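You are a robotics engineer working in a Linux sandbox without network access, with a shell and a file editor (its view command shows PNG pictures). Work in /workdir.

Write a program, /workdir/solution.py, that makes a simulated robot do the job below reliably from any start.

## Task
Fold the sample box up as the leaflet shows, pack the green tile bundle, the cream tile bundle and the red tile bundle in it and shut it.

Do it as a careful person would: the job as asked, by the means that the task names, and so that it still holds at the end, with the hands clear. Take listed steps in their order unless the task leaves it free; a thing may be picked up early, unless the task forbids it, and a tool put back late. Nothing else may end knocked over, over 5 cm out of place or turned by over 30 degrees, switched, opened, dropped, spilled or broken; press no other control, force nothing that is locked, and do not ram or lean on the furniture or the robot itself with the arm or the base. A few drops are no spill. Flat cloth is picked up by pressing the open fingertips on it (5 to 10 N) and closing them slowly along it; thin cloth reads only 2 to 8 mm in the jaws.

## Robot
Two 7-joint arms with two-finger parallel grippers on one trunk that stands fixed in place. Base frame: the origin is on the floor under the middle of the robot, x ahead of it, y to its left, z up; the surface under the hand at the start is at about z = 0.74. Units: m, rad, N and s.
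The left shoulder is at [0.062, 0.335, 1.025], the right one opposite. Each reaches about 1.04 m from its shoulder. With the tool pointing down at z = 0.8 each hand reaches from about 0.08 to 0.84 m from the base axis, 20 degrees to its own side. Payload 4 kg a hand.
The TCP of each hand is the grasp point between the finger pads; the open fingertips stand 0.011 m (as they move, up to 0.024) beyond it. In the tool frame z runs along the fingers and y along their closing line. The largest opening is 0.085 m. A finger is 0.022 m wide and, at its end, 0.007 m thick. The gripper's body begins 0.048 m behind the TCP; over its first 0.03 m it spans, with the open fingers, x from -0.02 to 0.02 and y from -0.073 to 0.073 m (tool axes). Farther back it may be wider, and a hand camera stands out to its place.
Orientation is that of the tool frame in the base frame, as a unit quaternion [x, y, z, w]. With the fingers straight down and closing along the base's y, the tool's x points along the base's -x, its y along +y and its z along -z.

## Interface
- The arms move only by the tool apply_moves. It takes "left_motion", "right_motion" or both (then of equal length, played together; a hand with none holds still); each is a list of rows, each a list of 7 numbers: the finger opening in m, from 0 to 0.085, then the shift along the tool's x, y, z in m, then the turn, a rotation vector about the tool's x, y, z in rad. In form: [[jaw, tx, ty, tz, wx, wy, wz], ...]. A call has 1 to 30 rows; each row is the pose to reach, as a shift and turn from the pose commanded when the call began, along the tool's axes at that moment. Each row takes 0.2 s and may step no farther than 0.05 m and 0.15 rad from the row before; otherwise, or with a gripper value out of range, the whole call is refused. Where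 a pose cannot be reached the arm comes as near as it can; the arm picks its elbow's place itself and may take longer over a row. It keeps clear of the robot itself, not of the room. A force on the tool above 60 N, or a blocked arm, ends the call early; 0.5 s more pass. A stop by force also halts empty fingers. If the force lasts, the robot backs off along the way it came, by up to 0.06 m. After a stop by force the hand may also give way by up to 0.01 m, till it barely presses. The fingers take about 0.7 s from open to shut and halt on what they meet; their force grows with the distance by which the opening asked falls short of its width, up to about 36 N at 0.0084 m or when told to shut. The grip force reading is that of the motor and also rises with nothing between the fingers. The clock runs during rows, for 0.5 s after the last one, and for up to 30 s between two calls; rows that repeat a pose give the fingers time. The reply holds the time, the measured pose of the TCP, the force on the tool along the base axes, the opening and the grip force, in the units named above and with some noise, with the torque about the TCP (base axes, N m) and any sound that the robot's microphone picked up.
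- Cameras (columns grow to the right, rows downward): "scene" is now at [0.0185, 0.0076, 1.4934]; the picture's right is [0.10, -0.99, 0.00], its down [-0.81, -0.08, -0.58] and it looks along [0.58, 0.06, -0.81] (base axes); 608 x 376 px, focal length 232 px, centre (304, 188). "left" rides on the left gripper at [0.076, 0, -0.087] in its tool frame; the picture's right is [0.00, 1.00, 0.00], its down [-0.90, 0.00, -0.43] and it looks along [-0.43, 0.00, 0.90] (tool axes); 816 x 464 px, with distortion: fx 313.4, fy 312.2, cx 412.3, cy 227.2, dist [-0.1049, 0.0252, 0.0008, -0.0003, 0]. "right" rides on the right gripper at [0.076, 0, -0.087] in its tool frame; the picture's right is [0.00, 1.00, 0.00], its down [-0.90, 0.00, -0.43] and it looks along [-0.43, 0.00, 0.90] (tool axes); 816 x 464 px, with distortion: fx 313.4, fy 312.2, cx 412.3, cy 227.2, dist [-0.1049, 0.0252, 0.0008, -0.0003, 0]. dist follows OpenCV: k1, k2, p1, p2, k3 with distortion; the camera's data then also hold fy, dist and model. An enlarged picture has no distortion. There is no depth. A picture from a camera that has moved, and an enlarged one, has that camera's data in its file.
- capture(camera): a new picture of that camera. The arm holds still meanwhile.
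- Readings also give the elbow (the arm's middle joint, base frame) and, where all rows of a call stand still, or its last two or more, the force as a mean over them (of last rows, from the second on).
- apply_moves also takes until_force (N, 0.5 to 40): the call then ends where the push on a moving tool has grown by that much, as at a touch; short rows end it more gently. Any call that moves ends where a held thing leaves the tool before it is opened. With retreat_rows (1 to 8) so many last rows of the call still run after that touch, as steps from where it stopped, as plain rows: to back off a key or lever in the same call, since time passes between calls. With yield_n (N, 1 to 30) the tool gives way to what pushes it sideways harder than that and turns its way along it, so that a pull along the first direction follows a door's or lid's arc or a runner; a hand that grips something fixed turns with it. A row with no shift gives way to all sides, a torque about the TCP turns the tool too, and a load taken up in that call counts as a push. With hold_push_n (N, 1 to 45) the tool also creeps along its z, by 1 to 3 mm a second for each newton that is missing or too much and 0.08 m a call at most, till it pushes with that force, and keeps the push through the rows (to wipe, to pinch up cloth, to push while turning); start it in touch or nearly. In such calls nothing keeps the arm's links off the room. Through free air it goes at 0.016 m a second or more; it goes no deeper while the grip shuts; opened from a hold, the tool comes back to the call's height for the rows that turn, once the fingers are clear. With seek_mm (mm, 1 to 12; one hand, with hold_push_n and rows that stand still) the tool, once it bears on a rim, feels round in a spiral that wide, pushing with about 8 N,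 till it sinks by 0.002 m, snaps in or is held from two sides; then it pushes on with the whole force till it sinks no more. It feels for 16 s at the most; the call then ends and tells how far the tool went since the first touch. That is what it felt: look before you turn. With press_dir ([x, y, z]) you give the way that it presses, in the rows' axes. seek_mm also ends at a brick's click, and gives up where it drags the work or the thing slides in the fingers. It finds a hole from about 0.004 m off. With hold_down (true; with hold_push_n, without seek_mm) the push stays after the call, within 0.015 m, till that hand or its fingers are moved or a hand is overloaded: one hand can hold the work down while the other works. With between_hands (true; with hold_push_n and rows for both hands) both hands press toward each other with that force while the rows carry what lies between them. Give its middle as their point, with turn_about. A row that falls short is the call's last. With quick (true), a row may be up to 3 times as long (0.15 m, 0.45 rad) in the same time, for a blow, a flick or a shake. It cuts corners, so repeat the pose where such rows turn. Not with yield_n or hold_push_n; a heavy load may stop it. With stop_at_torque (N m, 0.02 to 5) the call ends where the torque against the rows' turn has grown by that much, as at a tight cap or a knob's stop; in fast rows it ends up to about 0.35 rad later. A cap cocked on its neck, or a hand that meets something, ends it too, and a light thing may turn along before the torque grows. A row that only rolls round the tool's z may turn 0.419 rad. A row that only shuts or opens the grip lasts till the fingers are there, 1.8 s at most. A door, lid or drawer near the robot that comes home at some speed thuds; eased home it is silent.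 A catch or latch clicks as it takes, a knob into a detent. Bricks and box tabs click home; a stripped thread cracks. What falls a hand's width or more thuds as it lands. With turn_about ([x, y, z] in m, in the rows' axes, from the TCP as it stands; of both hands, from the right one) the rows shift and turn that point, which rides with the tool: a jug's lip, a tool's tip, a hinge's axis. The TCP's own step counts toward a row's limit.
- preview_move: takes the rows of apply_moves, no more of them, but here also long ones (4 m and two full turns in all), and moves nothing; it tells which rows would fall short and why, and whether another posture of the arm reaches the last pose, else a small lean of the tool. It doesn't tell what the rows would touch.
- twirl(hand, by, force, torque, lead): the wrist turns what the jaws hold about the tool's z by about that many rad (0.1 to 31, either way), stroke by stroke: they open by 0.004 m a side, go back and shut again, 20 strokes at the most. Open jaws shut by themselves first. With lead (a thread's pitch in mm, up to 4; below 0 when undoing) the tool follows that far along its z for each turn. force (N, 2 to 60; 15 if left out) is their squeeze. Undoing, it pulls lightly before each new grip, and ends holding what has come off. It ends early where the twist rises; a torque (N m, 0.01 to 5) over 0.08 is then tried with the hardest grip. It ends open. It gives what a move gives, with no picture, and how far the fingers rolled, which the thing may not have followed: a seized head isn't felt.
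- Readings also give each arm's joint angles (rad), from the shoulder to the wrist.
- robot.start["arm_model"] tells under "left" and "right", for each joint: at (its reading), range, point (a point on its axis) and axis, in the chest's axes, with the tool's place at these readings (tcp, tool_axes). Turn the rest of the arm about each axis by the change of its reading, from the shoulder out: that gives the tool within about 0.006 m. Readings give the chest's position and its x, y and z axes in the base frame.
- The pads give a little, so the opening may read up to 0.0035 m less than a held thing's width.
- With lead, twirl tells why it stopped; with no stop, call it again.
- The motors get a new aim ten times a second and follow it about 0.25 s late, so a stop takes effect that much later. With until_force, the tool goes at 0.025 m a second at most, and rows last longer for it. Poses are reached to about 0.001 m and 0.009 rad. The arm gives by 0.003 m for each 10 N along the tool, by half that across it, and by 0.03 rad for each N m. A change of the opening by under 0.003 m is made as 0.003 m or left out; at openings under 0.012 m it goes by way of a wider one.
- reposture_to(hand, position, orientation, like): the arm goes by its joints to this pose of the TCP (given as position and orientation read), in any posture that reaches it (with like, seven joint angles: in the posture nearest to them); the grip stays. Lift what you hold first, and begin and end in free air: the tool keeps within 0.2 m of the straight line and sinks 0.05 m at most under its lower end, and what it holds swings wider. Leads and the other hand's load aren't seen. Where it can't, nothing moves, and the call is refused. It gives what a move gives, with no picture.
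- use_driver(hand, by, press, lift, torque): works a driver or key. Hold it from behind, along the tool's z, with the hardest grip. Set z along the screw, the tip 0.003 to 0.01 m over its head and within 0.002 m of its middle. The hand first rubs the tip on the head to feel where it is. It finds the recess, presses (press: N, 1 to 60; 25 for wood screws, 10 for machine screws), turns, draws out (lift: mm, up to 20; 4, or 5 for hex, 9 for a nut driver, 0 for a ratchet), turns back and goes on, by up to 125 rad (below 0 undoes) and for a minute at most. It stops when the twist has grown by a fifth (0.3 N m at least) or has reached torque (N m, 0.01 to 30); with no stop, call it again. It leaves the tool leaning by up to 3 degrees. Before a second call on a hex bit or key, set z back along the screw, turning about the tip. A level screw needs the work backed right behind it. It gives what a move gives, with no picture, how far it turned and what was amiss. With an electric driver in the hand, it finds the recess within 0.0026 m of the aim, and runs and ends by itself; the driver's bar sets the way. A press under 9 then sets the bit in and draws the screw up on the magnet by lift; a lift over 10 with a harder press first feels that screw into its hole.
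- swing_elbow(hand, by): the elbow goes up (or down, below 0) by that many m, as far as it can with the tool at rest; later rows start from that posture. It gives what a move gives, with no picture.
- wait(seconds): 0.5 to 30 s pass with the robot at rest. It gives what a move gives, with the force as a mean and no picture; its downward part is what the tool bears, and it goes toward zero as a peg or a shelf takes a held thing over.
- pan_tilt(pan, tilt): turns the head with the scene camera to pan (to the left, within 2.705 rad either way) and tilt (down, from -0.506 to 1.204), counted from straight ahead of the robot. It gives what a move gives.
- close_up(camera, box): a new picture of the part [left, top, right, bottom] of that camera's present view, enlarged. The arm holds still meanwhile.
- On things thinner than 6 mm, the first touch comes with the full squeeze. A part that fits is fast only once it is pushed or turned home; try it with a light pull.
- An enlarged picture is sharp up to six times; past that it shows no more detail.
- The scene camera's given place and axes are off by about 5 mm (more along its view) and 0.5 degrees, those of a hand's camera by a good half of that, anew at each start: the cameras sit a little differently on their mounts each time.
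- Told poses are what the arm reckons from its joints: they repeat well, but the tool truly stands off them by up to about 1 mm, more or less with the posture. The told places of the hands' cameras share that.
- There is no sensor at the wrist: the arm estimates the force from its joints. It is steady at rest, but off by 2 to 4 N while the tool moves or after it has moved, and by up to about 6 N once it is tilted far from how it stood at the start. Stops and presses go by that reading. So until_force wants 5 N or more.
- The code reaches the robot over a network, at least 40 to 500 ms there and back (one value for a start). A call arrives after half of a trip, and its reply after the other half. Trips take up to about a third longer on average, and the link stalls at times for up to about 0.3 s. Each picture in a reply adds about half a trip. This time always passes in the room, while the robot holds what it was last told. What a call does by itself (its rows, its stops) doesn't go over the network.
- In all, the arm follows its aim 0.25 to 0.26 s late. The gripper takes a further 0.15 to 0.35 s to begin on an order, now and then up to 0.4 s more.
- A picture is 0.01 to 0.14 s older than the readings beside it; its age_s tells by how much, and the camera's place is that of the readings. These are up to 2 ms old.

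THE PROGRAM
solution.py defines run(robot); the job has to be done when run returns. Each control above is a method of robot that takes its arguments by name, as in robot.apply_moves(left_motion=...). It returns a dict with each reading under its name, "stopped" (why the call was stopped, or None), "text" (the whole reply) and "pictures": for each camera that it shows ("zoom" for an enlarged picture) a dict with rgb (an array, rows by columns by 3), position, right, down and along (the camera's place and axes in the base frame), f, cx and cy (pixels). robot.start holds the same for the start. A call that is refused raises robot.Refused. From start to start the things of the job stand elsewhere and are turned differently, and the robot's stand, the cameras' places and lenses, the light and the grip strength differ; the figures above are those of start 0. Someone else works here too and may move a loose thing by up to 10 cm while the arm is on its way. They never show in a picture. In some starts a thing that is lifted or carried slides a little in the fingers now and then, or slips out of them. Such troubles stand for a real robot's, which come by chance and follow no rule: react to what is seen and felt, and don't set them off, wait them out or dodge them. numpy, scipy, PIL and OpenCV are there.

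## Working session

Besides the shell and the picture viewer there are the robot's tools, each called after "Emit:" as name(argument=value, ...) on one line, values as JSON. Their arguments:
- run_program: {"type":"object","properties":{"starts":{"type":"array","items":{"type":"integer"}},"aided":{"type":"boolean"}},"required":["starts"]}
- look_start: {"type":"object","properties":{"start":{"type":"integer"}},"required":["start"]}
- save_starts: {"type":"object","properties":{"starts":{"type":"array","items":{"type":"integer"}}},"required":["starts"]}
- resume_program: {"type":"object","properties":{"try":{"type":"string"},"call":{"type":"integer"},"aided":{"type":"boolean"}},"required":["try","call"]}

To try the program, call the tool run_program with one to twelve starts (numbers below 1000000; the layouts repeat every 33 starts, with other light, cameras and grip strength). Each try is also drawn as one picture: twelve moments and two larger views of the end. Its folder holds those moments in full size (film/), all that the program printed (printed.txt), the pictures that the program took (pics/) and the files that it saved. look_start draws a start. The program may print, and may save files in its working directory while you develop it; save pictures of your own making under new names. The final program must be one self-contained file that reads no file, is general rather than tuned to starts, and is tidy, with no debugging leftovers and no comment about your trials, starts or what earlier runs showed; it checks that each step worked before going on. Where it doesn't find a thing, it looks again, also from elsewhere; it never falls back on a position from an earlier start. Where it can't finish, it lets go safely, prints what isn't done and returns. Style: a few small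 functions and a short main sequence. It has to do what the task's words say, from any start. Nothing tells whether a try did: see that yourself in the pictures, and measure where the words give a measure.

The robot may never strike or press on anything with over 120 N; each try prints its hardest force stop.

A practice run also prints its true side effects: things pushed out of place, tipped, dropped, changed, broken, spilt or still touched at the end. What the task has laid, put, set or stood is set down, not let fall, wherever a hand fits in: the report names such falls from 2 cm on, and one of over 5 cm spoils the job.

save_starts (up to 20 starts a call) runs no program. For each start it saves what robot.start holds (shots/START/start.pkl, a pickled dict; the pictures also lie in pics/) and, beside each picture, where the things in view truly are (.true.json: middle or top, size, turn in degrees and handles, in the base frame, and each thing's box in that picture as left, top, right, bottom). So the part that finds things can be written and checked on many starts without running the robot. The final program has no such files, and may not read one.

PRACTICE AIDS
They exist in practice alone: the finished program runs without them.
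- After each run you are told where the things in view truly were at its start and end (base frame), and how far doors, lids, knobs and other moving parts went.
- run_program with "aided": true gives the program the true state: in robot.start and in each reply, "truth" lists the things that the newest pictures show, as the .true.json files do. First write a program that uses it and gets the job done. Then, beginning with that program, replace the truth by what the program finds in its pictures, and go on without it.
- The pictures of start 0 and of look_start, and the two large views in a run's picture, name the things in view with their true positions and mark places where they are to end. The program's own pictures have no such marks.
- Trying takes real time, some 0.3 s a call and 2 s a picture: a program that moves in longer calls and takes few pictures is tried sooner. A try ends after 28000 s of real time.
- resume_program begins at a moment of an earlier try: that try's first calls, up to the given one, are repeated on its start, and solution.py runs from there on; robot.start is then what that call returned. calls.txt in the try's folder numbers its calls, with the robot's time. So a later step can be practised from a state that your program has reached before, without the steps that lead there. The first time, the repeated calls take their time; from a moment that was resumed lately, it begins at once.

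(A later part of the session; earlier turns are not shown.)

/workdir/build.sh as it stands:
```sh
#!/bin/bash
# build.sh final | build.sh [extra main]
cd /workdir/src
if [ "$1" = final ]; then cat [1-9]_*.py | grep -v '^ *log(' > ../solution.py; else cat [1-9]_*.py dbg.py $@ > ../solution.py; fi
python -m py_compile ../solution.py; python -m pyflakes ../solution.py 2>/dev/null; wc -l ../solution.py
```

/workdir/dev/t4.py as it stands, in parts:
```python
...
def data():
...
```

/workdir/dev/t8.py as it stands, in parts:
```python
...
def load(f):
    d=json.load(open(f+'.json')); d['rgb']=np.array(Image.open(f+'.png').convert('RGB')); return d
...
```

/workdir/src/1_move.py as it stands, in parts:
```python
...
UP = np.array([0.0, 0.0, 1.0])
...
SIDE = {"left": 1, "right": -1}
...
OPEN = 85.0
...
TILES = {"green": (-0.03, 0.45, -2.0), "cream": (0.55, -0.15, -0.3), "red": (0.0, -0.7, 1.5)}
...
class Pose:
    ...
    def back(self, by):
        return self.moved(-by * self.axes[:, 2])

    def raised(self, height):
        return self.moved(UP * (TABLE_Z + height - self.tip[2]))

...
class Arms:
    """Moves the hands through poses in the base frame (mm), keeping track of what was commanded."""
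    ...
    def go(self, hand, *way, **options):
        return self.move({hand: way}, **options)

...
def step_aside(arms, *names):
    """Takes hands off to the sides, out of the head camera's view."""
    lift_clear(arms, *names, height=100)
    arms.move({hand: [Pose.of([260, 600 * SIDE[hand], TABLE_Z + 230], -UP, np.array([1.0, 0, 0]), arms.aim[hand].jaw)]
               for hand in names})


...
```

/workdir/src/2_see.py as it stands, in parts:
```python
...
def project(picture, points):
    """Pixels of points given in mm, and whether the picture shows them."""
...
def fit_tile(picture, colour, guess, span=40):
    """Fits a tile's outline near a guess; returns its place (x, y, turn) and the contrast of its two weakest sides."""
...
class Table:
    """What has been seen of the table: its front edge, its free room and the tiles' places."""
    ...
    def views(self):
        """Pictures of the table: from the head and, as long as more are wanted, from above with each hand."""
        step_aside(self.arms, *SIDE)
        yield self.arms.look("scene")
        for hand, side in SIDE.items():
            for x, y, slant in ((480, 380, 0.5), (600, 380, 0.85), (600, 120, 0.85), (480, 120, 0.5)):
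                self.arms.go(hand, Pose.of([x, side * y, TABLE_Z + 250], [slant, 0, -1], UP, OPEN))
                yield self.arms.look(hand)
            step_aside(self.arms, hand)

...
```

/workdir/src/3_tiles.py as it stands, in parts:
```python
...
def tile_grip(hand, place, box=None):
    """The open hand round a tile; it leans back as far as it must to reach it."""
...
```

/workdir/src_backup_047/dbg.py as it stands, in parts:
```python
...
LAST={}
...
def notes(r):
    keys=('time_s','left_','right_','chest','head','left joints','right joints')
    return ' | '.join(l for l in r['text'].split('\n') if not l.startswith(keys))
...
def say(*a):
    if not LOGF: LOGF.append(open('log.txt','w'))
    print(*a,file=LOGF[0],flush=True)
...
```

Emit:
run_program(starts=[21,23,35], aided=true)

```text
start 21: the program crashed; ended at 43 s after 28 calls; force stops 0; side effects: none; picture: runs/050_start21/film.png
truly, at the start (base frame, m): sample box middle [0.599, -0.023, 0.741], turned 12.0 degrees; green tile bundle middle [0.838, 0.146, 0.749], turned -32.0 degrees; sample box inside top [0.599, -0.022, 0.743], turned 12.0 degrees; cream tile bundle middle [0.682, 0.302, 0.749], turned 116.0 degrees; red tile bundle middle [0.767, -0.494, 0.749], turned 28.0 degrees; sample box lid middle [0.555, 0.191, 0.741], turned to 0.0 degrees (shut 90.0, open 0.0); sample box left lid wing middle [0.459, 0.175, 0.741], turned to 0.0 degrees (shut 90.0, open 0.0); sample box back wall middle [0.576, 0.086, 0.741], turned to -0.0 degrees (shut 90.0, open 0.0); sample box left back ear middle [0.472, 0.064, 0.741], turned to 0.0 degrees (shut 90.0, open 0.0); sample box lid flap middle [0.534, 0.291, 0.741], turned to 0.0 degrees (shut 90.0, open 0.0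); sample box right lid wing middle [0.649, 0.214, 0.741], turned to 0.0 degrees (shut 90.0, open 0.0); sample box right back ear middle [0.681, 0.108, 0.741], turned to 0.0 degrees (shut 90.0, open 0.0); sample box left front ear middle [0.517, -0.155, 0.741], turned to -0.0 degrees (shut 90.0, open 0.0); sample box left side middle [0.494, -0.045, 0.741], turned to -0.0 degrees (shut 90.0, open 0.0); sample box right side middle [0.704, -0.002, 0.741], turned to -0.0 degrees (shut 90.0, open 0.0); sample box front wall middle [0.622, -0.133, 0.741], turned to -0.0 degrees (shut 90.0, open 0.0)
truly, at the end (base frame, m): sample box middle [0.599, -0.023, 0.741], turned 12.0 degrees; green tile bundle middle [0.838, 0.146, 0.749], turned -32.0 degrees; sample box inside top [0.599, -0.022, 0.743], turned 12.0 degrees; cream tile bundle middle [0.682, 0.302, 0.749], turned 116.0 degrees; red tile bundle middle [0.767, -0.494, 0.749], turned 28.0 degrees; sample box right back ear middle [0.681, 0.108, 0.741], turned to 0.0 degrees (shut 90.0, open 0.0); sample box right lid wing middle [0.649, 0.214, 0.741], turned to 0.0 degrees (shut 90.0, open 0.0); sample box right side middle [0.704, -0.002, 0.741], turned to -0.0 degrees (shut 90.0, open 0.0); sample box back wall middle [0.576, 0.086, 0.741], turned to -0.0 degrees (shut 90.0, open 0.0); sample box lid middle [0.555, 0.191, 0.741], turned to 0.0 degrees (shut 90.0, open 0.0); sample box right front ear middle [0.727, -0.112, 0.741], turned to -0.0 degrees (shut 90.0, open 0.0); leaflet middle [0.925, -0.136, 0.873], turned -90.0 degrees; sample box lid flap middle [0.534, 0.291, 0.741], turned to 0.0 degrees (shut 90.0, open 0.0); sample box front wall middle [0.622, -0.133, 0.741], turned to -0.0 degrees (shut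 90.0, open 0.0); sample box left back ear middle [0.472, 0.064, 0.741], turned to 0.0 degrees (shut 90.0, open 0.0); sample box left lid wing middle [0.459, 0.175, 0.741], turned to 0.0 degrees (shut 90.0, open 0.0)
truly, parts that move: sample box lid turns from 90 (shut) to 0 (open) degrees: 0 at the start, 0 to 0 on the way, 0 at the end; sample box left lid wing turns from 90 (shut) to 0 (open) degrees: 0 at the start, 0 to 0 on the way, 0 at the end; sample box back wall turns from 90 (shut) to 0 (open) degrees: -0 at the start, -0 to -0 on the way, -0 at the end; sample box left back ear turns from 90 (shut) to 0 (open) degrees: 0 at the start, 0 to 0 on the way, 0 at the end; sample box lid flap turns from 90 (shut) to 0 (open) degrees: 0 at the start, 0 to 0 on the way, 0 at the end; sample box right lid wing turns from 90 (shut) to 0 (open) degrees: 0 at the start, 0 to 0 on the way, 0 at the end; sample box right back ear turns from 90 (shut) to 0 (open) degrees: 0 at the start, 0 to 0 on the way, 0 at the end; sample box left front ear turns from 90 (shut) to 0 (open) degrees: -0 at the start, -0 to -0 on the way, -0 at the end
Traceback (most recent call last):
  File "solution.py", line 1220, in run
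    hover_over_tile(arms,table,c,None)
    ~~~~~~~~~~~~~~~^^^^^^^^^^^^^^^^^^^
  File "solution.py", line 541, in hover_over_tile
    arms.go(hand, above.raised(100), above)
    ~~~~~~~^^^^^^^^^^^^^^^^^^^^^^^^^^^^^^^^
  File "solution.py", line 193, in go
    return self.move({hand: way}, **options)
           ~~~~~~~~~^^^^^^^^^^^^^^^^^^^^^^^^
  File "solution.py", line 180, in move
    stopped = self.send({hand: part[first:last] for hand, part in rows.items()}, **options)
  File "solution.py", line 165, in send
    raise Trouble(f"the {hand} hand can't reach its place")
<run_path>.Trouble: the left hand can't reach its place

start 23: the program ran to its end; ended at 58 s after 37 calls; force stops 0; side effects: none; picture: runs/050_start23/film.png
truly, at the start (base frame, m): sample box middle [0.625, -0.031, 0.741], turned -178.0 degrees; green tile bundle middle [0.747, 0.242, 0.749], turned -41.0 degrees; sample box inside top [0.625, -0.032, 0.743], turned -178.0 degrees; cream tile bundle middle [0.608, 0.424, 0.749], turned 103.0 degrees; red tile bundle middle [0.657, -0.402, 0.749], turned 80.0 degrees; sample box right back ear middle [0.521, -0.145, 0.741], turned to 0.0 degrees (shut 90.0, open 0.0); sample box back wall middle [0.628, -0.143, 0.741], turned to -0.0 degrees (shut 90.0, open 0.0); sample box right side middle [0.517, -0.034, 0.741], turned to -0.0 degrees (shut 90.0, open 0.0); sample box right lid wing middle [0.534, -0.256, 0.741], turned to 0.0 degrees (shut 90.0, open 0.0); sample box lid middle [0.631, -0.25, 0.741], turned to 0.0 degrees (shut 90.0, open 0.0); sample box left back ear middle [0.735, -0.139, 0.741], turned to 0.0 degrees (shut 90.0, open 0.0); sample box right front ear middle [0.514, 0.079, 0.741], turned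 to -0.0 degrees (shut 90.0, open 0.0); sample box inner wall middle [0.62, 0.139, 0.741], turned to -0.0 degrees (shut 90.0, open 0.0); sample box left lid wing middle [0.728, -0.25, 0.741], turned to 0.0 degrees (shut 90.0, open 0.0); sample box left side middle [0.732, -0.028, 0.741], turned to -0.0 degrees (shut 90.0, open 0.0); sample box front wall middle [0.621, 0.082, 0.741], turned to -0.0 degrees (shut 90.0, open 0.0)
truly, at the end (base frame, m): sample box middle [0.625, -0.031, 0.741], turned -178.0 degrees; green tile bundle middle [0.747, 0.242, 0.749], turned -41.0 degrees; sample box inside top [0.625, -0.032, 0.743], turned -178.0 degrees; cream tile bundle middle [0.608, 0.424, 0.749], turned 103.0 degrees; red tile bundle middle [0.657, -0.402, 0.749], turned 80.0 degrees; sample box lid flap middle [0.634, -0.352, 0.741], turned to 0.0 degrees (shut 90.0, open 0.0); sample box lid middle [0.631, -0.25, 0.741], turned to 0.0 degrees (shut 90.0, open 0.0); sample box left lid wing middle [0.728, -0.25, 0.741], turned to 0.0 degrees (shut 90.0, open 0.0); sample box right lid wing middle [0.534, -0.256, 0.741], turned to 0.0 degrees (shut 90.0, open 0.0); sample box back wall middle [0.628, -0.143, 0.741], turned to -0.0 degrees (shut 90.0, open 0.0); sample box left back ear middle [0.735, -0.139, 0.741], turned to 0.0 degrees (shut 90.0, open 0.0); sample box right back ear middle [0.521, -0.145, 0.741], turned to 0.0 degrees (shut 90.0, open 0.0); sample box left side middle [0.732, -0.028, 0.741], turned to -0.0 degrees (shut 90.0, open 0.0); sample box right side middle [0.517, -0.034, 0.741], turned to -0.0 degrees (shut 90.0, open 0.0)
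truly, parts that move: sample box right back ear turns from 90 (shut) to 0 (open) degrees: 0 at the start, 0 to 0 on the way, 0 at the end; sample box back wall turns from 90 (shut) to 0 (open) degrees: -0 at the start, -0 to -0 on the way, -0 at the end; sample box right side turns from 90 (shut) to 0 (open) degrees: -0 at the start, -0 to -0 on the way, -0 at the end; sample box right lid wing turns from 90 (shut) to 0 (open) degrees: 0 at the start, 0 to 0 on the way, 0 at the end; sample box lid turns from 90 (shut) to 0 (open) degrees: 0 at the start, 0 to 0 on the way, 0 at the end; sample box left back ear turns from 90 (shut) to 0 (open) degrees: 0 at the start, 0 to 0 on the way, 0 at the end; sample box right front ear turns from 90 (shut) to 0 (open) degrees: -0 at the start, -0 to -0 on the way, -0 at the end; sample box inner wall turns from 90 (shut) to 0 (open) degrees: -0 at the start, -0 to -0 on the way, -0 at the end

start 35: the program ran to its end; ended at 71 s after 37 calls; force stops 0; side effects: none; picture: runs/050_start35/film.png
truly, at the start (base frame, m): sample box middle [0.612, 0.021, 0.741], turned 45.0 degrees; green tile bundle middle [0.724, 0.412, 0.749], turned -120.0 degrees; sample box inside top [0.61, 0.022, 0.743], turned 45.0 degrees; cream tile bundle middle [0.886, 0.205, 0.749], turned -5.0 degrees; red tile bundle middle [0.734, -0.358, 0.749], turned -16.0 degrees; sample box right lid wing middle [0.524, 0.248, 0.741], turned to 0.0 degrees (shut 90.0, open 0.0); sample box lid middle [0.457, 0.177, 0.741], turned to -0.0 degrees (shut 90.0, open 0.0); sample box lid flap middle [0.385, 0.25, 0.741], turned to -0.0 degrees (shut 90.0, open 0.0); sample box left front ear middle [0.615, -0.134, 0.741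], turned to -0.0 degrees (shut 90.0, open 0.0); sample box left side middle [0.535, -0.054, 0.741], turned to 0.0 degrees (shut 90.0, open 0.0); sample box right back ear middle [0.609, 0.176, 0.741], turned to 0.0 degrees (shut 90.0, open 0.0); sample box back wall middle [0.533, 0.101, 0.741], turned to -0.0 degrees (shut 90.0, open 0.0); sample box left lid wing middle [0.386, 0.111, 0.741], turned to 0.0 degrees (shut 90.0, open 0.0); sample box left back ear middle [0.457, 0.025, 0.741], turned to 0.0 degrees (shut 90.0, open 0.0); sample box front wall middle [0.691, -0.059, 0.741], turned to -0.0 degrees (shut 90.0, open 0.0); sample box wall top middle [0.711, -0.079, 0.741], turned to -0.0 degrees (shut 90.0, open 0.0)
truly, at the end (base frame, m): sample box middle [0.612, 0.021, 0.741], turned 45.0 degrees; green tile bundle middle [0.724, 0.412, 0.749], turned -120.0 degrees; sample box inside top [0.61, 0.022, 0.743], turned 45.0 degrees; cream tile bundle middle [0.886, 0.205, 0.749], turned -5.0 degrees; red tile bundle middle [0.734, -0.358, 0.749], turned -16.0 degrees; sample box left front ear middle [0.615, -0.134, 0.741], turned to -0.0 degrees (shut 90.0, open 0.0); sample box inner wall middle [0.731, -0.099, 0.741], turned to 0.0 degrees (shut 90.0, open 0.0); sample box wall top middle [0.711, -0.079, 0.741], turned to -0.0 degrees (shut 90.0, open 0.0); sample box front wall middle [0.691, -0.059, 0.741], turned to -0.0 degrees (shut 90.0, open 0.0); leaflet middle [0.985, -0.126, 0.873], turned -90.0 degrees; sample box left side middle [0.535, -0.054, 0.741], turned to 0.0 degrees (shut 90.0, open 0.0); sample box right front ear middle [0.767, 0.017, 0.741], turned to -0.0 degrees (shut 90.0, open 0.0); sample box lid flap middle [0.385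, 0.25, 0.741], turned to -0.0 degrees (shut 90.0, open 0.0)
truly, parts that move: sample box right lid wing turns from 90 (shut) to 0 (open) degrees: 0 at the start, 0 to 0 on the way, 0 at the end; sample box lid turns from 90 (shut) to 0 (open) degrees: -0 at the start, -0 to -0 on the way, -0 at the end; sample box lid flap turns from 90 (shut) to 0 (open) degrees: -0 at the start, -0 to -0 on the way, -0 at the end; sample box left front ear turns from 90 (shut) to 0 (open) degrees: -0 at the start, -0 to -0 on the way, -0 at the end; sample box left side turns from 90 (shut) to 0 (open) degrees: 0 at the start, 0 to 0 on the way, 0 at the end; sample box right back ear turns from 90 (shut) to 0 (open) degrees: 0 at the start, 0 to 0 on the way, 0 at the end; sample box back wall turns from 90 (shut) to 0 (open) degrees: -0 at the start, -0 to -0 on the way, -0 at the end; sample box left lid wing turns from 90 (shut) to 0 (open) degrees: 0 at the start, 0 to 0 on the way, 0 at the end
```

```bash
cd /workdir; cut -c1-330 runs/050_start21/log.txt; cut -c1-100 runs/050_start23/log.txt runs/050_start35/log.txt; cat > dev/t7.py <<'E'
import sys; sys.path.insert(0,'/workdir/dev')
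from t4 import *
D=data(); np.set_printoptions(precision=2,suppress=True)
OLD={"green": (0.0, 0.45, -2.0), "cream": (0.5, 0.0, 0.0), "red": (0.0, -0.6, 1.2)}
NEW=dict(S.TILES)
for c in S.TILES:
  for W in (OLD,NEW):
    S.TILES[c]=W[c]; P=[];N=[]; rng=np.random.default_rng(0)
    for f,pic,cc,p,yaw in D:
        u,v,_=S.project(pic,p[None])
        if cc==c and abs(u[0]-412)<25 and 130<v[0]<200:
            pl,a=S.fit_tile(pic,c,p[:2]+rng.uniform(-15,15,2)); P.append((a,np.linalg.norm(pl[:2]-p[:2]),np.degrees(abs((pl[2]-yaw+np.pi/4)%(np.pi/2)-np.pi/4)))); N.append((f[14:],p,int(v[0])))
    P=np.array(P); print(c,len(P),np.min(P,0),np.median(P,0),np.max(P,0))
    for k in np.flatnonzero((P[:,1]>6)|(P[:,0]<0.13))[:4]: print('    ',N[k],P[k])
E
python dev/t7.py
```

```text
   ! 43 left hand out of reach, approached as far as the arm can: row 10 (row 10: joint 1 at its end (1 is at the shoulder); short by 0.012 m and 0.0 rad)
40 green [747.5 242.8   0.9] 0.30: @[625 -31 -88   0] green@[747 242 749] cream@[608 424 749] red@[ 
47 cream [608.2 424.5   0.2] 0.26:
58 red [ 660.2 -406.8    1.4] 0.31:
51 green [727.5 415.5   1. ] 0.26: @[612  21 135   0] green@[724 412 749] cream@[886 205 749] red@[ 
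60 cream [889.8 209.2  -0.1] 0.23:
71 red [ 734.8 -358.2    1.3] 0.29:
green 10 [0.01 1.39 0.  ] [0.29 3.69 0.3 ] [ 0.32 69.62  9.55]
     ('042_start4/look_0617.9_left.pkl', array([501.,  93., 752.]), 161) [ 0.01 69.62  9.55]
green 10 [0.01 1.39 0.  ] [0.3  3.66 0.3 ] [ 0.33 73.36  1.  ]
     ('042_start4/look_0617.9_left.pkl', array([501.,  93., 752.]), 161) [ 0.01 73.36  1.  ]
cream 10 [0.16 0.62 0.  ] [0.2  2.96 0.34] [0.24 4.25 0.58]
cream 10 [0.18 0.58 0.  ] [0.25 2.87 0.23] [0.27 4.25 1.02]
red 8 [0.21 0.67 0.  ] [0.26 1.55 0.14] [0.3  7.44 0.7 ]
     ('041_start13/look_0058.3_right.pkl', array([ 662., -338.,  749.]), 197) [0.23 7.05 0.44]
     ('041_start13/look_0552.1_right.pkl', array([ 662., -338.,  749.]), 198) [0.21 7.44 0.14]
red 8 [0.27 0.51 0.  ] [0.31 1.49 0.29] [0.36 7.44 0.71]
     ('041_start13/look_0058.3_right.pkl', array([ 662., -338.,  749.]), 197) [0.3  7.05 0.44]
     ('041_start13/look_0552.1_right.pkl', array([ 662., -338.,  749.]), 198) [0.27 7.44 0.14]
```

```bash
cd /workdir; tail -4 runs/050_start21/calls.txt; cat > src/x1.py <<'E'

def run(robot):
    arms = Arms(robot)
    def J(tag):
        r=arms.reply; say(tag,np.round(r['left_joint angles'],2).tolist(),np.round(r['left_elbow'],2).tolist(),notes(r)[:200])
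    J('start')
    above=tile_grip('left',np.array([838,146,0.3])).back(90)
    say(above.tip,above.axes[:,2]*100)
    try: arms.go('left',above.raised(100),above)
    except Trouble: pass
    J('hover')
    arms.reply=robot.swing_elbow(hand='left',by=0.2); J('elbow up')
    try: arms.go('left',above)
    except Trouble: pass
    J('again')
    for g in (above.back(-90),above):
        try: arms.go('left',g.raised(max(30,g.tip[2]-740)))
        except Trouble: pass
        J('down/up')
    step_aside(arms,'left'); J('aside')
E
./build.sh x1.py; python - <<'E'
import pickle,numpy as np
st=pickle.load(open('/workdir/shots/54/start.pkl','rb'))
for h in ('left','right'):
    m=st['arm_model'][h]
    js=m['joints'] if 'joints' in m else m
    print(h,[ (j['range'],) for j in js] if isinstance(js,list) else {k:v for k,v in js.items() if k=='range'})
print(st['arm_model']['left'])
E
```

```text
25 35.5 s apply_moves
26 35.6 s capture
27 38.8 s apply_moves
28 42.9 s apply_moves
1228 ../solution.py
left {'range': [[-3.05433, 3.05433], [-2.19911, 2.19911], [-3.05433, 3.05433], [0.03491, 2.53073], [-3.05433, 3.05433], [-2.04204, 2.04204], [-3.05433, 3.05433]]}
right {'range': [[-3.05433, 3.05433], [-2.19911, 2.19911], [-3.05433, 3.05433], [0.03491, 2.53073], [-3.05433, 3.05433], [-2.04204, 2.04204], [-3.05433, 3.05433]]}
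{'at': [-0.34558, 0.57491, -0.80495, 1.39749, 0.41452, 1.34198, 2.67088], 'range': [[-3.05433, 3.05433], [-2.19911, 2.19911], [-3.05433, 3.05433], [0.03491, 2.53073], [-3.05433, 3.05433], [-2.04204, 2.04204], [-3.05433, 3.05433]], 'point': [[0.06, 0.33, -0.1284], [0.0582, 0.3351, 0.0], [0.1637, 0.3798, 0.1766], [0.2692, 0.4131, 0.3556], [0.4479, 0.3154, 0.3109], [0.5398, 0.2684, 0.2868], [0.5397, 0.2683, 0.1194]], 'axis': [[0.0, 0.0, -1.0], [-0.3387, 0.9409, 0.0], [0.5117, 0.1842, 0.8392], [0.3344, 0.8571, -0.392], [0.8678, -0.4422, -0.2267], [0.4541, 0.891, 0.0003], [0.0002, 0.0002, -1.0]], 'slides': [False, False, False, False, False, False, False], 'tcp': [0.5398, 0.2684, -0.0227], 'tool_axes': [[-1.0, 0.0007, -0.0002], [0.0007, 1.0, 0.0002], [0.0002, 0.0002, -1.0]]}
```

Emit:
resume_program(try="050_start21", call=27)

```text
start 21: the program ran to its end; ended at 52 s after 7 calls; force stops 0; side effects: none; picture: runs/051_start21/film.png
truly, at the start (base frame, m): sample box middle [0.599, -0.023, 0.741], turned 12.0 degrees; green tile bundle middle [0.838, 0.146, 0.749], turned -32.0 degrees; sample box inside top [0.599, -0.022, 0.743], turned 12.0 degrees; cream tile bundle middle [0.682, 0.302, 0.749], turned 116.0 degrees; red tile bundle middle [0.767, -0.494, 0.749], turned 28.0 degrees; sample box lid middle [0.555, 0.191, 0.741], turned to 0.0 degrees (shut 90.0, open 0.0); sample box left lid wing middle [0.459, 0.175, 0.741], turned to 0.0 degrees (shut 90.0, open 0.0); sample box back wall middle [0.576, 0.086, 0.741], turned to -0.0 degrees (shut 90.0, open 0.0); sample box left back ear middle [0.472, 0.064, 0.741], turned to 0.0 degrees (shut 90.0, open 0.0); sample box lid flap middle [0.534, 0.291, 0.741], turned to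 0.0 degrees (shut 90.0, open 0.0); sample box right lid wing middle [0.649, 0.214, 0.741], turned to 0.0 degrees (shut 90.0, open 0.0); sample box right back ear middle [0.681, 0.108, 0.741], turned to 0.0 degrees (shut 90.0, open 0.0); sample box left front ear middle [0.517, -0.155, 0.741], turned to -0.0 degrees (shut 90.0, open 0.0); sample box left side middle [0.494, -0.045, 0.741], turned to -0.0 degrees (shut 90.0, open 0.0); sample box right side middle [0.704, -0.002, 0.741], turned to -0.0 degrees (shut 90.0, open 0.0); sample box front wall middle [0.622, -0.133, 0.741], turned to -0.0 degrees (shut 90.0, open 0.0)
truly, at the end (base frame, m): sample box middle [0.599, -0.023, 0.741], turned 12.0 degrees; green tile bundle middle [0.838, 0.146, 0.749], turned -32.0 degrees; sample box inside top [0.599, -0.022, 0.743], turned 12.0 degrees; cream tile bundle middle [0.682, 0.302, 0.749], turned 116.0 degrees; red tile bundle middle [0.767, -0.494, 0.749], turned 28.0 degrees
truly, parts that move: sample box lid turns from 90 (shut) to 0 (open) degrees: 0 at the start, 0 to 0 on the way, 0 at the end; sample box left lid wing turns from 90 (shut) to 0 (open) degrees: 0 at the start, 0 to 0 on the way, 0 at the end; sample box back wall turns from 90 (shut) to 0 (open) degrees: -0 at the start, -0 to -0 on the way, -0 at the end; sample box left back ear turns from 90 (shut) to 0 (open) degrees: 0 at the start, 0 to 0 on the way, 0 at the end; sample box lid flap turns from 90 (shut) to 0 (open) degrees: 0 at the start, 0 to 0 on the way, 0 at the end; sample box right lid wing turns from 90 (shut) to 0 (open) degrees: 0 at the start, 0 to 0 on the way, 0 at the end; sample box right back ear turns from 90 (shut) to 0 (open) degrees: 0 at the start, 0 to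 0 on the way, 0 at the end; sample box left front ear turns from 90 (shut) to 0 (open) degrees: -0 at the start, -0 to -0 on the way, -0 at the end
```

```bash
cd /workdir; cat $(ls -d runs/051*)/log.txt | cut -c1-260
```

```text
start [1.53, -0.17, 1.61, 2.12, 0.21, 0.56, -0.03] [0.07, 0.39, 1.44] 
[801.7 134.8 828.6] [ 40.4  12.5 -90.6]
   ! 43 left hand out of reach, approached as far as the arm can: row 10 (row 10: joint 1 at its end (1 is at the shoulder); short by 0.012 m and 0.0 rad)
hover [3.06, -1.36, 1.66, 1.0, 1.75, 1.45, -1.21] [0.47, 0.35, 1.12] left hand out of reach, approached as far as the arm can: row 10 (row 10: joint 1 at its end (1 is at the shoulder); short by 0.012 m and 0.0 rad)
elbow up [3.06, -1.36, 1.66, 1.0, 1.75, 1.45, -1.21] [0.47, 0.35, 1.12] left hand out of reach, approached as far as the arm can: row 1
   ! 45 left hand out of reach, approached as far as the arm can: row 1 (row 1: joint 1 at its end (1 is at the shoulder); short by 0.017 m and 0.017 rad)
again [3.06, -1.37, 1.64, 1.0, 1.78, 1.47, -1.22] [0.47, 0.35, 1.11] left hand out of reach, approached as far as the arm can: row 1 (row 1: joint 1 at its end (1 is at the shoulder); short by 0.017 m and 0.017 rad)
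   ! 46 left hand out of reach, approached as far as the arm can: row 1 (row 1: joint 1 at its end (1 is at the shoulder); short by 0.039 m and 0.0 rad)
down/up [3.06, -1.38, 1.64, 0.99, 1.78, 1.47, -1.21] [0.47, 0.35, 1.11] left hand out of reach, approached as far as the arm can: row 1 (row 1: joint 1 at its end (1 is at the shoulder); short by 0.039 m and 0.0 rad)
   ! 47 left hand out of reach, approached as far as the arm can: row 1 (row 1: joint 1 at its end (1 is at the shoulder); short by 0.014 m and 0.0 rad)
down/up [3.06, -1.4, 1.61, 0.99, 1.81, 1.48, -1.21] [0.47, 0.35, 1.1] left hand out of reach, approached as far as the arm can: row 1 (row 1: joint 1 at its end (1 is at the shoulder); short by 0.014 m and 0.0 rad)
aside [1.35, -1.19, 1.02, 1.94, 0.98, 1.89, -0.36] [-0.02, 0.71, 1.19] 
```

```bash
cd /workdir; python - <<'E'
def sub(p,old,new):
    s=open(p).read(); assert s.count(old)==1,(p,old); open(p,'w').write(s.replace(old,new))
sub('src/2_see.py','((480, 380, 0.5), (600, 380, 0.85), (600, 120, 0.85), (480, 120, 0.5))','((540, 380, 0), (660, 380, 0.5), (660, 120, 0.5), (540, 120, 0))')
sub('src/2_see.py','[slant, 0, -1], UP, OPEN))','[slant, 0, -1], A, OPEN))')
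sub('src/dbg.py',"""    r=arms.reply
    if tag is False:""","""    r=arms.reply
    if not tag:
        for h in SIDE:
            j=np.array(r[h+'_joint angles'])
            if (j[1]<0.25 or max(abs(j[[0,2,4,6]]))>2.7) and np.abs(j-LAST.get(h,9)).max()>0.3: LAST[h]=j; say('   J',round(r['time_s']),h,np.round(j,2).tolist(),arms.aim[h].tip.astype(int))
    if tag is False:""")
E
cat > src/x1.py <<'E'
_views=Table.views
def all_views(self):
    if self.edge is not None or getattr(self,'done',0):
        yield from _views(self); return
    self.done=1
    pics=list(_views(self))
    yield from pics[1:]+pics[:1]
Table.views=all_views
E
./build.sh x1.py
```

```text
1220 ../solution.py
```

Emit:
run_program(starts=[21,23,57,68], aided=true)

```text
start 21: the program ran to its end; ended at 53 s after 31 calls; force stops 0; side effects: none; picture: runs/052_start21/film.png
truly, at the start (base frame, m): sample box middle [0.599, -0.023, 0.741], turned 12.0 degrees; green tile bundle middle [0.838, 0.146, 0.749], turned -32.0 degrees; sample box inside top [0.599, -0.022, 0.743], turned 12.0 degrees; cream tile bundle middle [0.682, 0.302, 0.749], turned 116.0 degrees; red tile bundle middle [0.767, -0.494, 0.749], turned 28.0 degrees; sample box lid middle [0.555, 0.191, 0.741], turned to 0.0 degrees (shut 90.0, open 0.0); sample box left lid wing middle [0.459, 0.175, 0.741], turned to 0.0 degrees (shut 90.0, open 0.0); sample box back wall middle [0.576, 0.086, 0.741], turned to -0.0 degrees (shut 90.0, open 0.0); sample box left back ear middle [0.472, 0.064, 0.741], turned to 0.0 degrees (shut 90.0, open 0.0); sample box lid flap middle [0.534, 0.291, 0.741], turned to 0.0 degrees (shut 90.0, open 0.0); sample box right lid wing middle [0.649, 0.214,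 0.741], turned to 0.0 degrees (shut 90.0, open 0.0); sample box right back ear middle [0.681, 0.108, 0.741], turned to 0.0 degrees (shut 90.0, open 0.0); sample box left front ear middle [0.517, -0.155, 0.741], turned to -0.0 degrees (shut 90.0, open 0.0); sample box left side middle [0.494, -0.045, 0.741], turned to -0.0 degrees (shut 90.0, open 0.0); sample box right side middle [0.704, -0.002, 0.741], turned to -0.0 degrees (shut 90.0, open 0.0); sample box front wall middle [0.622, -0.133, 0.741], turned to -0.0 degrees (shut 90.0, open 0.0)
truly, at the end (base frame, m): sample box middle [0.599, -0.023, 0.741], turned 12.0 degrees; green tile bundle middle [0.838, 0.146, 0.749], turned -32.0 degrees; sample box inside top [0.599, -0.022, 0.743], turned 12.0 degrees; cream tile bundle middle [0.682, 0.302, 0.749], turned 116.0 degrees; red tile bundle middle [0.767, -0.494, 0.749], turned 28.0 degrees; sample box right lid wing middle [0.649, 0.214, 0.741], turned to 0.0 degrees (shut 90.0, open 0.0); sample box lid flap middle [0.534, 0.291, 0.741], turned to 0.0 degrees (shut 90.0, open 0.0); sample box lid middle [0.555, 0.191, 0.741], turned to 0.0 degrees (shut 90.0, open 0.0); sample box right back ear middle [0.681, 0.108, 0.741], turned to 0.0 degrees (shut 90.0, open 0.0); sample box back wall middle [0.576, 0.086, 0.741], turned to -0.0 degrees (shut 90.0, open 0.0); sample box left lid wing middle [0.459, 0.175, 0.741], turned to 0.0 degrees (shut 90.0, open 0.0); sample box right side middle [0.704, -0.002, 0.741], turned to -0.0 degrees (shut 90.0, open 0.0); sample box left back ear middle [0.472, 0.064, 0.741], turned to 0.0 degrees (shut 90.0, open 0.0)
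truly, parts that move: sample box lid turns from 90 (shut) to 0 (open) degrees: 0 at the start, 0 to 0 on the way, 0 at the end; sample box left lid wing turns from 90 (shut) to 0 (open) degrees: 0 at the start, 0 to 0 on the way, 0 at the end; sample box back wall turns from 90 (shut) to 0 (open) degrees: -0 at the start, -0 to -0 on the way, -0 at the end; sample box left back ear turns from 90 (shut) to 0 (open) degrees: 0 at the start, 0 to 0 on the way, 0 at the end; sample box lid flap turns from 90 (shut) to 0 (open) degrees: 0 at the start, 0 to 0 on the way, 0 at the end; sample box right lid wing turns from 90 (shut) to 0 (open) degrees: 0 at the start, 0 to 0 on the way, 0 at the end; sample box right back ear turns from 90 (shut) to 0 (open) degrees: 0 at the start, 0 to 0 on the way, 0 at the end; sample box left front ear turns from 90 (shut) to 0 (open) degrees: -0 at the start, -0 to -0 on the way, -0 at the end
Stopped because there is no free spot for the cream tile bundle. Not done: folding the box, packing the tile bundles, shutting the lid.

start 23: the program ran to its end; ended at 47 s after 31 calls; force stops 0; side effects: none; picture: runs/052_start23/film.png
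truly, at the start (base frame, m): sample box middle [0.625, -0.031, 0.741], turned -178.0 degrees; green tile bundle middle [0.747, 0.242, 0.749], turned -41.0 degrees; sample box inside top [0.625, -0.032, 0.743], turned -178.0 degrees; cream tile bundle middle [0.608, 0.424, 0.749], turned 103.0 degrees; red tile bundle middle [0.657, -0.402, 0.749], turned 80.0 degrees; sample box right back ear middle [0.521, -0.145, 0.741], turned to 0.0 degrees (shut 90.0, open 0.0); sample box back wall middle [0.628, -0.143, 0.741], turned to -0.0 degrees (shut 90.0, open 0.0); sample box right side middle [0.517, -0.034, 0.741], turned to -0.0 degrees (shut 90.0, open 0.0); sample box right lid wing middle [0.534, -0.256, 0.741], turned to 0.0 degrees (shut 90.0, open 0.0); sample box lid middle [0.631, -0.25, 0.741], turned to 0.0 degrees (shut 90.0, open 0.0); sample box left back ear middle [0.735, -0.139, 0.741], turned to 0.0 degrees (shut 90.0, open 0.0); sample box right front ear middle [0.514, 0.079, 0.741], turned to -0.0 degrees (shut 90.0, open 0.0); sample box inner wall middle [0.62, 0.139, 0.741], turned to -0.0 degrees (shut 90.0, open 0.0); sample box left lid wing middle [0.728, -0.25, 0.741], turned to 0.0 degrees (shut 90.0, open 0.0); sample box left side middle [0.732, -0.028, 0.741], turned to -0.0 degrees (shut 90.0, open 0.0); sample box front wall middle [0.621, 0.082, 0.741], turned to -0.0 degrees (shut 90.0, open 0.0)
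truly, at the end (base frame, m): sample box middle [0.625, -0.031, 0.741], turned -178.0 degrees; green tile bundle middle [0.747, 0.242, 0.749], turned -41.0 degrees; sample box inside top [0.625, -0.032, 0.743], turned -178.0 degrees; cream tile bundle middle [0.608, 0.424, 0.749], turned 103.0 degrees; red tile bundle middle [0.657, -0.402, 0.749], turned 80.0 degrees; sample box lid flap middle [0.634, -0.352, 0.741], turned to 0.0 degrees (shut 90.0, open 0.0); sample box lid middle [0.631, -0.25, 0.741], turned to 0.0 degrees (shut 90.0, open 0.0); sample box left lid wing middle [0.728, -0.25, 0.741], turned to 0.0 degrees (shut 90.0, open 0.0); sample box right lid wing middle [0.534, -0.256, 0.741], turned to 0.0 degrees (shut 90.0, open 0.0); sample box back wall middle [0.628, -0.143, 0.741], turned to -0.0 degrees (shut 90.0, open 0.0); sample box left back ear middle [0.735, -0.139, 0.741], turned to 0.0 degrees (shut 90.0, open 0.0); sample box right back ear middle [0.521, -0.145, 0.741], turned to 0.0 degrees (shut 90.0, open 0.0)
truly, parts that move: sample box right back ear turns from 90 (shut) to 0 (open) degrees: 0 at the start, 0 to 0 on the way, 0 at the end; sample box back wall turns from 90 (shut) to 0 (open) degrees: -0 at the start, -0 to -0 on the way, -0 at the end; sample box right side turns from 90 (shut) to 0 (open) degrees: -0 at the start, -0 to -0 on the way, -0 at the end; sample box right lid wing turns from 90 (shut) to 0 (open) degrees: 0 at the start, 0 to 0 on the way, 0 at the end; sample box lid turns from 90 (shut) to 0 (open) degrees: 0 at the start, 0 to 0 on the way, 0 at the end; sample box left back ear turns from 90 (shut) to 0 (open) degrees: 0 at the start, 0 to 0 on the way, 0 at the end; sample box right front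 ear turns from 90 (shut) to 0 (open) degrees: -0 at the start, -0 to -0 on the way, -0 at the end; sample box inner wall turns from 90 (shut) to 0 (open) degrees: -0 at the start, -0 to -0 on the way, -0 at the end
Stopped because there is no free spot for the red tile bundle. Not done: folding the box, packing the tile bundles, shutting the lid.

start 57: the program ran to its end; ended at 345 s after 165 calls; force stops 0; side effects: none; picture: runs/052_start57/film.png
truly, at the start (base frame, m): sample box middle [0.504, -0.038, 0.741], turned -27.0 degrees; green tile bundle middle [0.48, 0.26, 0.749], turned 46.0 degrees; sample box inside top [0.505, -0.036, 0.743], turned -27.0 degrees; cream tile bundle middle [0.424, 0.36, 0.749], turned -177.0 degrees; red tile bundle middle [0.539, -0.416, 0.749], turned -13.0 degrees; sample box right front ear middle [0.549, -0.186, 0.741], turned to -0.0 degrees (shut 90.0, open 0.0); sample box front wall middle [0.454, -0.138, 0.741], turned to -0.0 degrees (shut 90.0, open 0.0); sample box wall top middle [0.441, -0.164, 0.741], turned to -0.0 degrees (shut 90.0, open 0.0); sample box inner wall middle [0.428, -0.189, 0.741], turned to -0.0 degrees (shut 90.0, open 0.0); sample box right side middle [0.6, -0.086, 0.741], turned to -0.0 degrees (shut 90.0, open 0.0); sample box left front ear middle [0.358, -0.09, 0.741], turned to -0.0 degrees (shut 90.0, open 0.0); sample box left lid wing middle [0.518, 0.205, 0.741], turned to 0.0 degrees (shut 90.0, open 0.0); sample box left side middle [0.409, 0.011, 0.741], turned to -0.0 degrees (shut 90.0, open 0.0); sample box right back ear middle [0.65, 0.014, 0.741], turned to 0.0 degrees (shut 90.0, open 0.0); sample box back wall middle [0.555, 0.063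, 0.741], turned to -0.0 degrees (shut 90.0, open 0.0); sample box left back ear middle [0.459, 0.11, 0.741], turned to 0.0 degrees (shut 90.0, open 0.0)
truly, at the end (base frame, m): sample box middle [0.421, -0.07, 0.741], turned 0.0 degrees; green tile bundle middle [0.554, 0.367, 0.749], turned 46.0 degrees; sample box inside top [0.421, -0.068, 0.743], turned 0.0 degrees; cream tile bundle middle [0.448, 0.501, 0.749], turned -177.0 degrees; red tile bundle middle [0.539, -0.416, 0.749], turned -13.0 degrees; sample box wall top middle [0.421, -0.154, 0.793], turned to 88.4 degrees (shut 90.0, open 0.0); sample box inner wall middle [0.421, -0.15, 0.768], turned to 90.8 degrees (shut 90.0, open 0.0); sample box front wall middle [0.421, -0.157, 0.767], turned to 89.5 degrees (shut 90.0, open 0.0); sample box right back ear middle [0.507, 0.041, 0.767], turned to -9.7 degrees (shut 90.0, open 0.0); sample box right side middle [0.502, -0.07, 0.767], turned to 91.5 degrees (shut 90.0, open 0.0); sample box left side middle [0.339, -0.07, 0.767], turned to 89.5 degrees (shut 90.0, open 0.0); sample box back wall middle [0.421, 0.042, 0.743], turned to 3.4 degrees (shut 90.0, open 0.0); sample box left back ear middle [0.331, 0.04, 0.767], turned to -18.0 degrees (shut 90.0, open 0.0); sample box right lid wing middle [0.518, 0.152, 0.747], turned to 1.2 degrees (shut 90.0, open 0.0); sample box lid middle [0.421, 0.149, 0.747], turned to -1.8 degrees (shut 90.0, open 0.0); sample box left lid wing middle [0.324, 0.152, 0.747], turned to 0.0 degrees (shut 90.0, open 0.0)
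truly, parts that move: sample box right front ear turns from 90 (shut) to 0 (open) degrees: -0 at the start, -27.9 to 144.5 on the way, 89.6 at the end; sample box front wall turns from 90 (shut) to 0 (open) degrees: -0 at the start, -0 to 90.6 on the way, 89.5 at the end; sample box wall top turns from 90 (shut) to 0 (open) degrees: -0 at the start, -0 to 98.1 on the way, 88.4 at the end; sample box inner wall turns from 90 (shut) to 0 (open) degrees: -0 at the start, -0 to 108.2 on the way, 90.8 at the end; sample box right side turns from 90 (shut) to 0 (open) degrees: -0 at the start, -0 to 146.8 on the way, 91.5 at the end; sample box left front ear turns from 90 (shut) to 0 (open) degrees: -0 at the start, -38.1 to 146.8 on the way, 89.6 at the end; sample box left lid wing turns from 90 (shut) to 0 (open) degrees: 0 at the start, 0 to 0 on the way, 0 at the end; sample box left side turns from 90 (shut) to 0 (open) degrees: -0 at the start, -0.5 to 149.1 on the way, 89.5 at the end
Stopped because an ear is caught and does not turn in. Not done: folding the box, packing the tile bundles, shutting the lid.

start 68: the program ran to its end; ended at 713 s after 278 calls; force stops 0; side effects: none; picture: runs/052_start68/film.png
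truly, at the start (base frame, m): sample box middle [0.612, 0.021, 0.741], turned 45.0 degrees; green tile bundle middle [0.724, 0.412, 0.749], turned -120.0 degrees; sample box inside top [0.61, 0.022, 0.743], turned 45.0 degrees; cream tile bundle middle [0.886, 0.205, 0.749], turned -5.0 degrees; red tile bundle middle [0.734, -0.358, 0.749], turned -16.0 degrees; sample box right lid wing middle [0.524, 0.248, 0.741], turned to 0.0 degrees (shut 90.0, open 0.0); sample box right back ear middle [0.609, 0.176, 0.741], turned to 0.0 degrees (shut 90.0, open 0.0); sample box lid middle [0.457, 0.177, 0.741], turned to -0.0 degrees (shut 90.0, open 0.0); sample box lid flap middle [0.385, 0.25, 0.741], turned to -0.0 degrees (shut 90.0, open 0.0); sample box back wall middle [0.533, 0.101, 0.741], turned to -0.0 degrees (shut 90.0, open 0.0); sample box left front ear middle [0.615, -0.134, 0.741], turned to -0.0 degrees (shut 90.0, open 0.0); sample box left side middle [0.535, -0.054, 0.741], turned to 0.0 degrees (shut 90.0, open 0.0); sample box right side middle [0.688, 0.097, 0.741], turned to -0.0 degrees (shut 90.0, open 0.0); sample box left lid wing middle [0.386, 0.111, 0.741], turned to 0.0 degrees (shut 90.0, open 0.0); sample box left back ear middle [0.457, 0.025, 0.741], turned to 0.0 degrees (shut 90.0, open 0.0); sample box front wall middle [0.691, -0.059, 0.741], turned to -0.0 degrees (shut 90.0, open 0.0)
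truly, at the end (base frame, m): sample box middle [0.52, -0.071, 0.741], turned 0.0 degrees; green tile bundle middle [0.551, -0.092, 0.752], turned -90.0 degrees; sample box inside top [0.52, -0.069, 0.743], turned 0.0 degrees; cream tile bundle middle [0.49, -0.092, 0.752], turned 0.0 degrees
truly, parts that move: sample box right lid wing turns from 90 (shut) to 0 (open) degrees: 0 at the start, -0.1 to 158.4 on the way, 94.5 at the end; sample box right back ear turns from 90 (shut) to 0 (open) degrees: 0 at the start, -27.9 to 146.3 on the way, 89.5 at the end; sample box lid turns from 90 (shut) to 0 (open) degrees: -0 at the start, -2 to 92.7 on the way, 92.7 at the end; sample box lid flap turns from 90 (shut) to 0 (open) degrees: -0 at the start, -0 to 100 on the way, 87.2 at the end; sample box back wall turns from 90 (shut) to 0 (open) degrees: -0 at the start, -1.8 to 90.5 on the way, 88.5 at the end; sample box left front ear turns from 90 (shut) to 0 (open) degrees: -0 at the start, -27.9 to 144.3 on the way, 89.6 at the end; sample box left side turns from 90 (shut) to 0 (open) degrees: 0 at the start, 0 to 146.8 on the way, 89.7 at the end; sample box right side turns from 90 (shut) to 0 (open) degrees: -0 at the start, -0 to 146.5 on the way, 89.3 at the end
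The box is folded, packed and shut.
```

```bash
cd /workdir; cut -c1-135 runs/052_start57/log.txt | grep -vE "green|cream|grasped"; for s in 21 23 68; do echo == $s; grep -E "survey|  J" runs/052_start$s/log.txt | sed -E "s/array//g; s/ +/ /g; s/: (BW|@).*//" | cut -c1-150; done
```

```text
   J 6 left [-1.24, 0.12, -0.54, 1.93, 0.07, 1.11, 1.21] [295 545 983]
   J 6 right [-0.83, 0.1, -0.16, 1.97, 0.01, 1.08, 1.21] [ 304 -526  973]
   J 8 left [-1.34, 0.18, -0.47, 1.91, 0.09, 1.08, 0.84] [260 600 970]
   J 23 left [-1.08, 0.15, -0.15, 1.92, 0.02, 1.08, 0.92] [260 600 970]
   J 37 right [-0.73, 0.14, 0.23, 1.93, -0.04, 1.07, 0.98] [ 260 -600  970]
83 blank [504.8 -40.7] 63.6 0.99 edge 331.0:
93 slid (-1, 1) [494.5 -70.    1.6]: @[493 -69  90   0]
96 blank [492.2 -72.1] 90.1 1.00 edge None:
104 slid (1, 1) [421.  -70.    1.6]: @[421 -70  90   0]
105 blank [420.2 -72.4] 90.3 1.00 edge None:
119 felt 3.6: F9/18
124 up: BW=19 FW=8 LS=13 RS=53 @[457 -70  91  54] F6/23
135 far side started: BW=5 FW=1 LS=1 RS=22 @[423 -71  91   0]
142 felt 4.1: F7/23
151 over: BW=3 LBE=-19 LFE=-19 LS=144 F21/22
168 side: LS=89 F3/23
182 over: RBE=-16 RFE=-16 RS=143 F19/23
198 side: RBE=-13 RFE=-13 RS=87 F3/23
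212 pinched side 2.8: RS=90
229 ear over: RFE=144
233 ear: RFE=85
243 pinched side 2.8: RS=88
260 ear over: LFE=147
263 ear: LFE=87
266 lifted: LS=62 @[417 -70  90  20]
272 lowered: FW=17 IW=7 LS=82 WT=8 @[423 -70  90   0] F7/3
278 raised: FW=84 IW=3 RFE=89 RS=86 WT=4 @[425 -68  91   0]
283 top: FW=91 IW=11 LFE=92 LS=90 RFE=95 WT=75 F7/8
289 drooped: IW=48 LFE=90 RFE=90 RS=90 WT=98
300 squeezed 9.3: IW=108 WT=72 @[424 -70  90   0]
303 free: IW=101 WT=78
   ~ 306 heard: click, click
306 pressed: IW=90 WT=89 F6/25
314 pinched front wall 9.6:
335 ear over: RBE=-9 @[398 -76 103   0] F10/14
338 ear: LID=-2 @[422 -70  90   0]
   J 345 right [0.69, 0.24, 0.3, 1.6, -0.07, 1.32, -0.37] [ 421 -152 1020]
== 21
 J 7 left [-0.61, 0.08, 0.07, 1.98, -0.01, 1.08, 1.23] [305 522 975]
 J 7 right [-0.76, 0.04, -0.06, 1.99, -0.0, 1.11, 1.25] [ 289 -523 985]
 J 24 left [-0.54, 0.14, 0.45, 1.94, -0.07, 1.08, 1.02] [260 600 970]
 J 38 right [-0.66, 0.14, 0.32, 1.93, -0.05, 1.08, 1.0] [ 260 -600 970]
38 survey edge 427.0 [594.4 -26.7 1.8] {}
38 survey edge 427.0 [594.4 -26.7 1.8] {'green': ([835.2, 143.2, 1. ]), 'cream': ([679.2, 299.5, 0.5])}:
38 survey edge 427.0 [594.4 -26.7 1.8] {'green': ([835.2, 143.2, 1. ]), 'cream': ([679.2, 299.5, 0.5])}:
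38 survey edge 427.0 [594.4 -26.7 1.8] {'green': ([835.2, 143.2, 1. ]), 'cream': ([679.2, 299.5, 0.5])}:
38 survey edge 427.0 [594.4 -26.7 1.8] {'green': ([835.2, 143.2, 1. ]), 'cream': ([679.2, 299.5, 0.5])}:
38 survey edge 427.0 [594.4 -26.7 1.8] {'green': ([835.2, 143.2, 1. ]), 'cream': ([679.2, 299.5, 0.5]), 'red': ([ 765. , -495.5, 0.5])}:
== 23
 J 6 left [-1.24, 0.13, -0.55, 1.94, 0.07, 1.09, 1.2] [296 543 977]
 J 6 right [-0.69, 0.08, -0.03, 1.98, 0.0, 1.08, 1.2] [ 306 -519 974]
 J 8 left [-1.34, 0.17, -0.46, 1.92, 0.08, 1.07, 0.84] [260 600 970]
 J 34 right [-0.63, 0.14, 0.35, 1.94, -0.06, 1.07, 1.01] [ 260 -600 970]
34 survey edge 381.0 None {'cream': ([608.2, 424. , 0.2])}
34 survey edge 381.0 None {'cream': ([608.2, 424. , 0.2]), 'green': ([748.5, 241.2, 0.9])}:
34 survey edge 381.0 [625.1 -32.2 -1.5] {'cream': ([608.2, 424. , 0.2]), 'green': ([748.5, 241.2, 0.9])}:
34 survey edge 381.0 [625.1 -32.2 -1.5] {'cream': ([608.2, 424. , 0.2]), 'green': ([748.5, 241.2, 0.9])}:
34 survey edge 381.0 [625.1 -32.2 -1.5] {'cream': ([608.2, 424. , 0.2]), 'green': ([748.5, 241.2, 0.9]), 'red': ([ 659.5, -406.8, 1.4])}:
== 68
 J 7 left [-1.48, 0.23, -0.92, 1.92, 0.2, 1.08, 1.03] [312 545 970]
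 J 7 right [-0.86, 0.09, -0.19, 1.96, 0.02, 1.09, 1.2] [ 303 -527 978]
 J 23 left [-1.38, 0.18, -0.52, 1.91, 0.1, 1.08, 0.83] [260 600 970]
 J 38 right [-0.75, 0.14, 0.21, 1.93, -0.03, 1.08, 0.98] [ 260 -600 970]
38 survey edge 431.0 [607.8 15.8 2.3] {}
38 survey edge 431.0 [607.8 15.8 2.3] {'green': ([725.8, 414. , 1. ]), 'cream': ([891.8, 201.2, -0.1])}:
38 survey edge 431.0 [607.8 15.8 2.3] {'green': ([725.8, 414. , 1. ]), 'cream': ([891.8, 201.2, -0.1]), 'red': ([ 736.8, -370. , -0.3])}:
 J 528 right [-0.34, 0.14, 0.68, 1.92, -0.1, 1.12, 1.06] [ 260 -600 970]
528 survey edge 426.0 None {'green': ([725.8, 414. , 1. ]), 'cream': ([891.8, 201.2, -0.1]), 'red': ([ 736.8, -370. , -0.3])}
```

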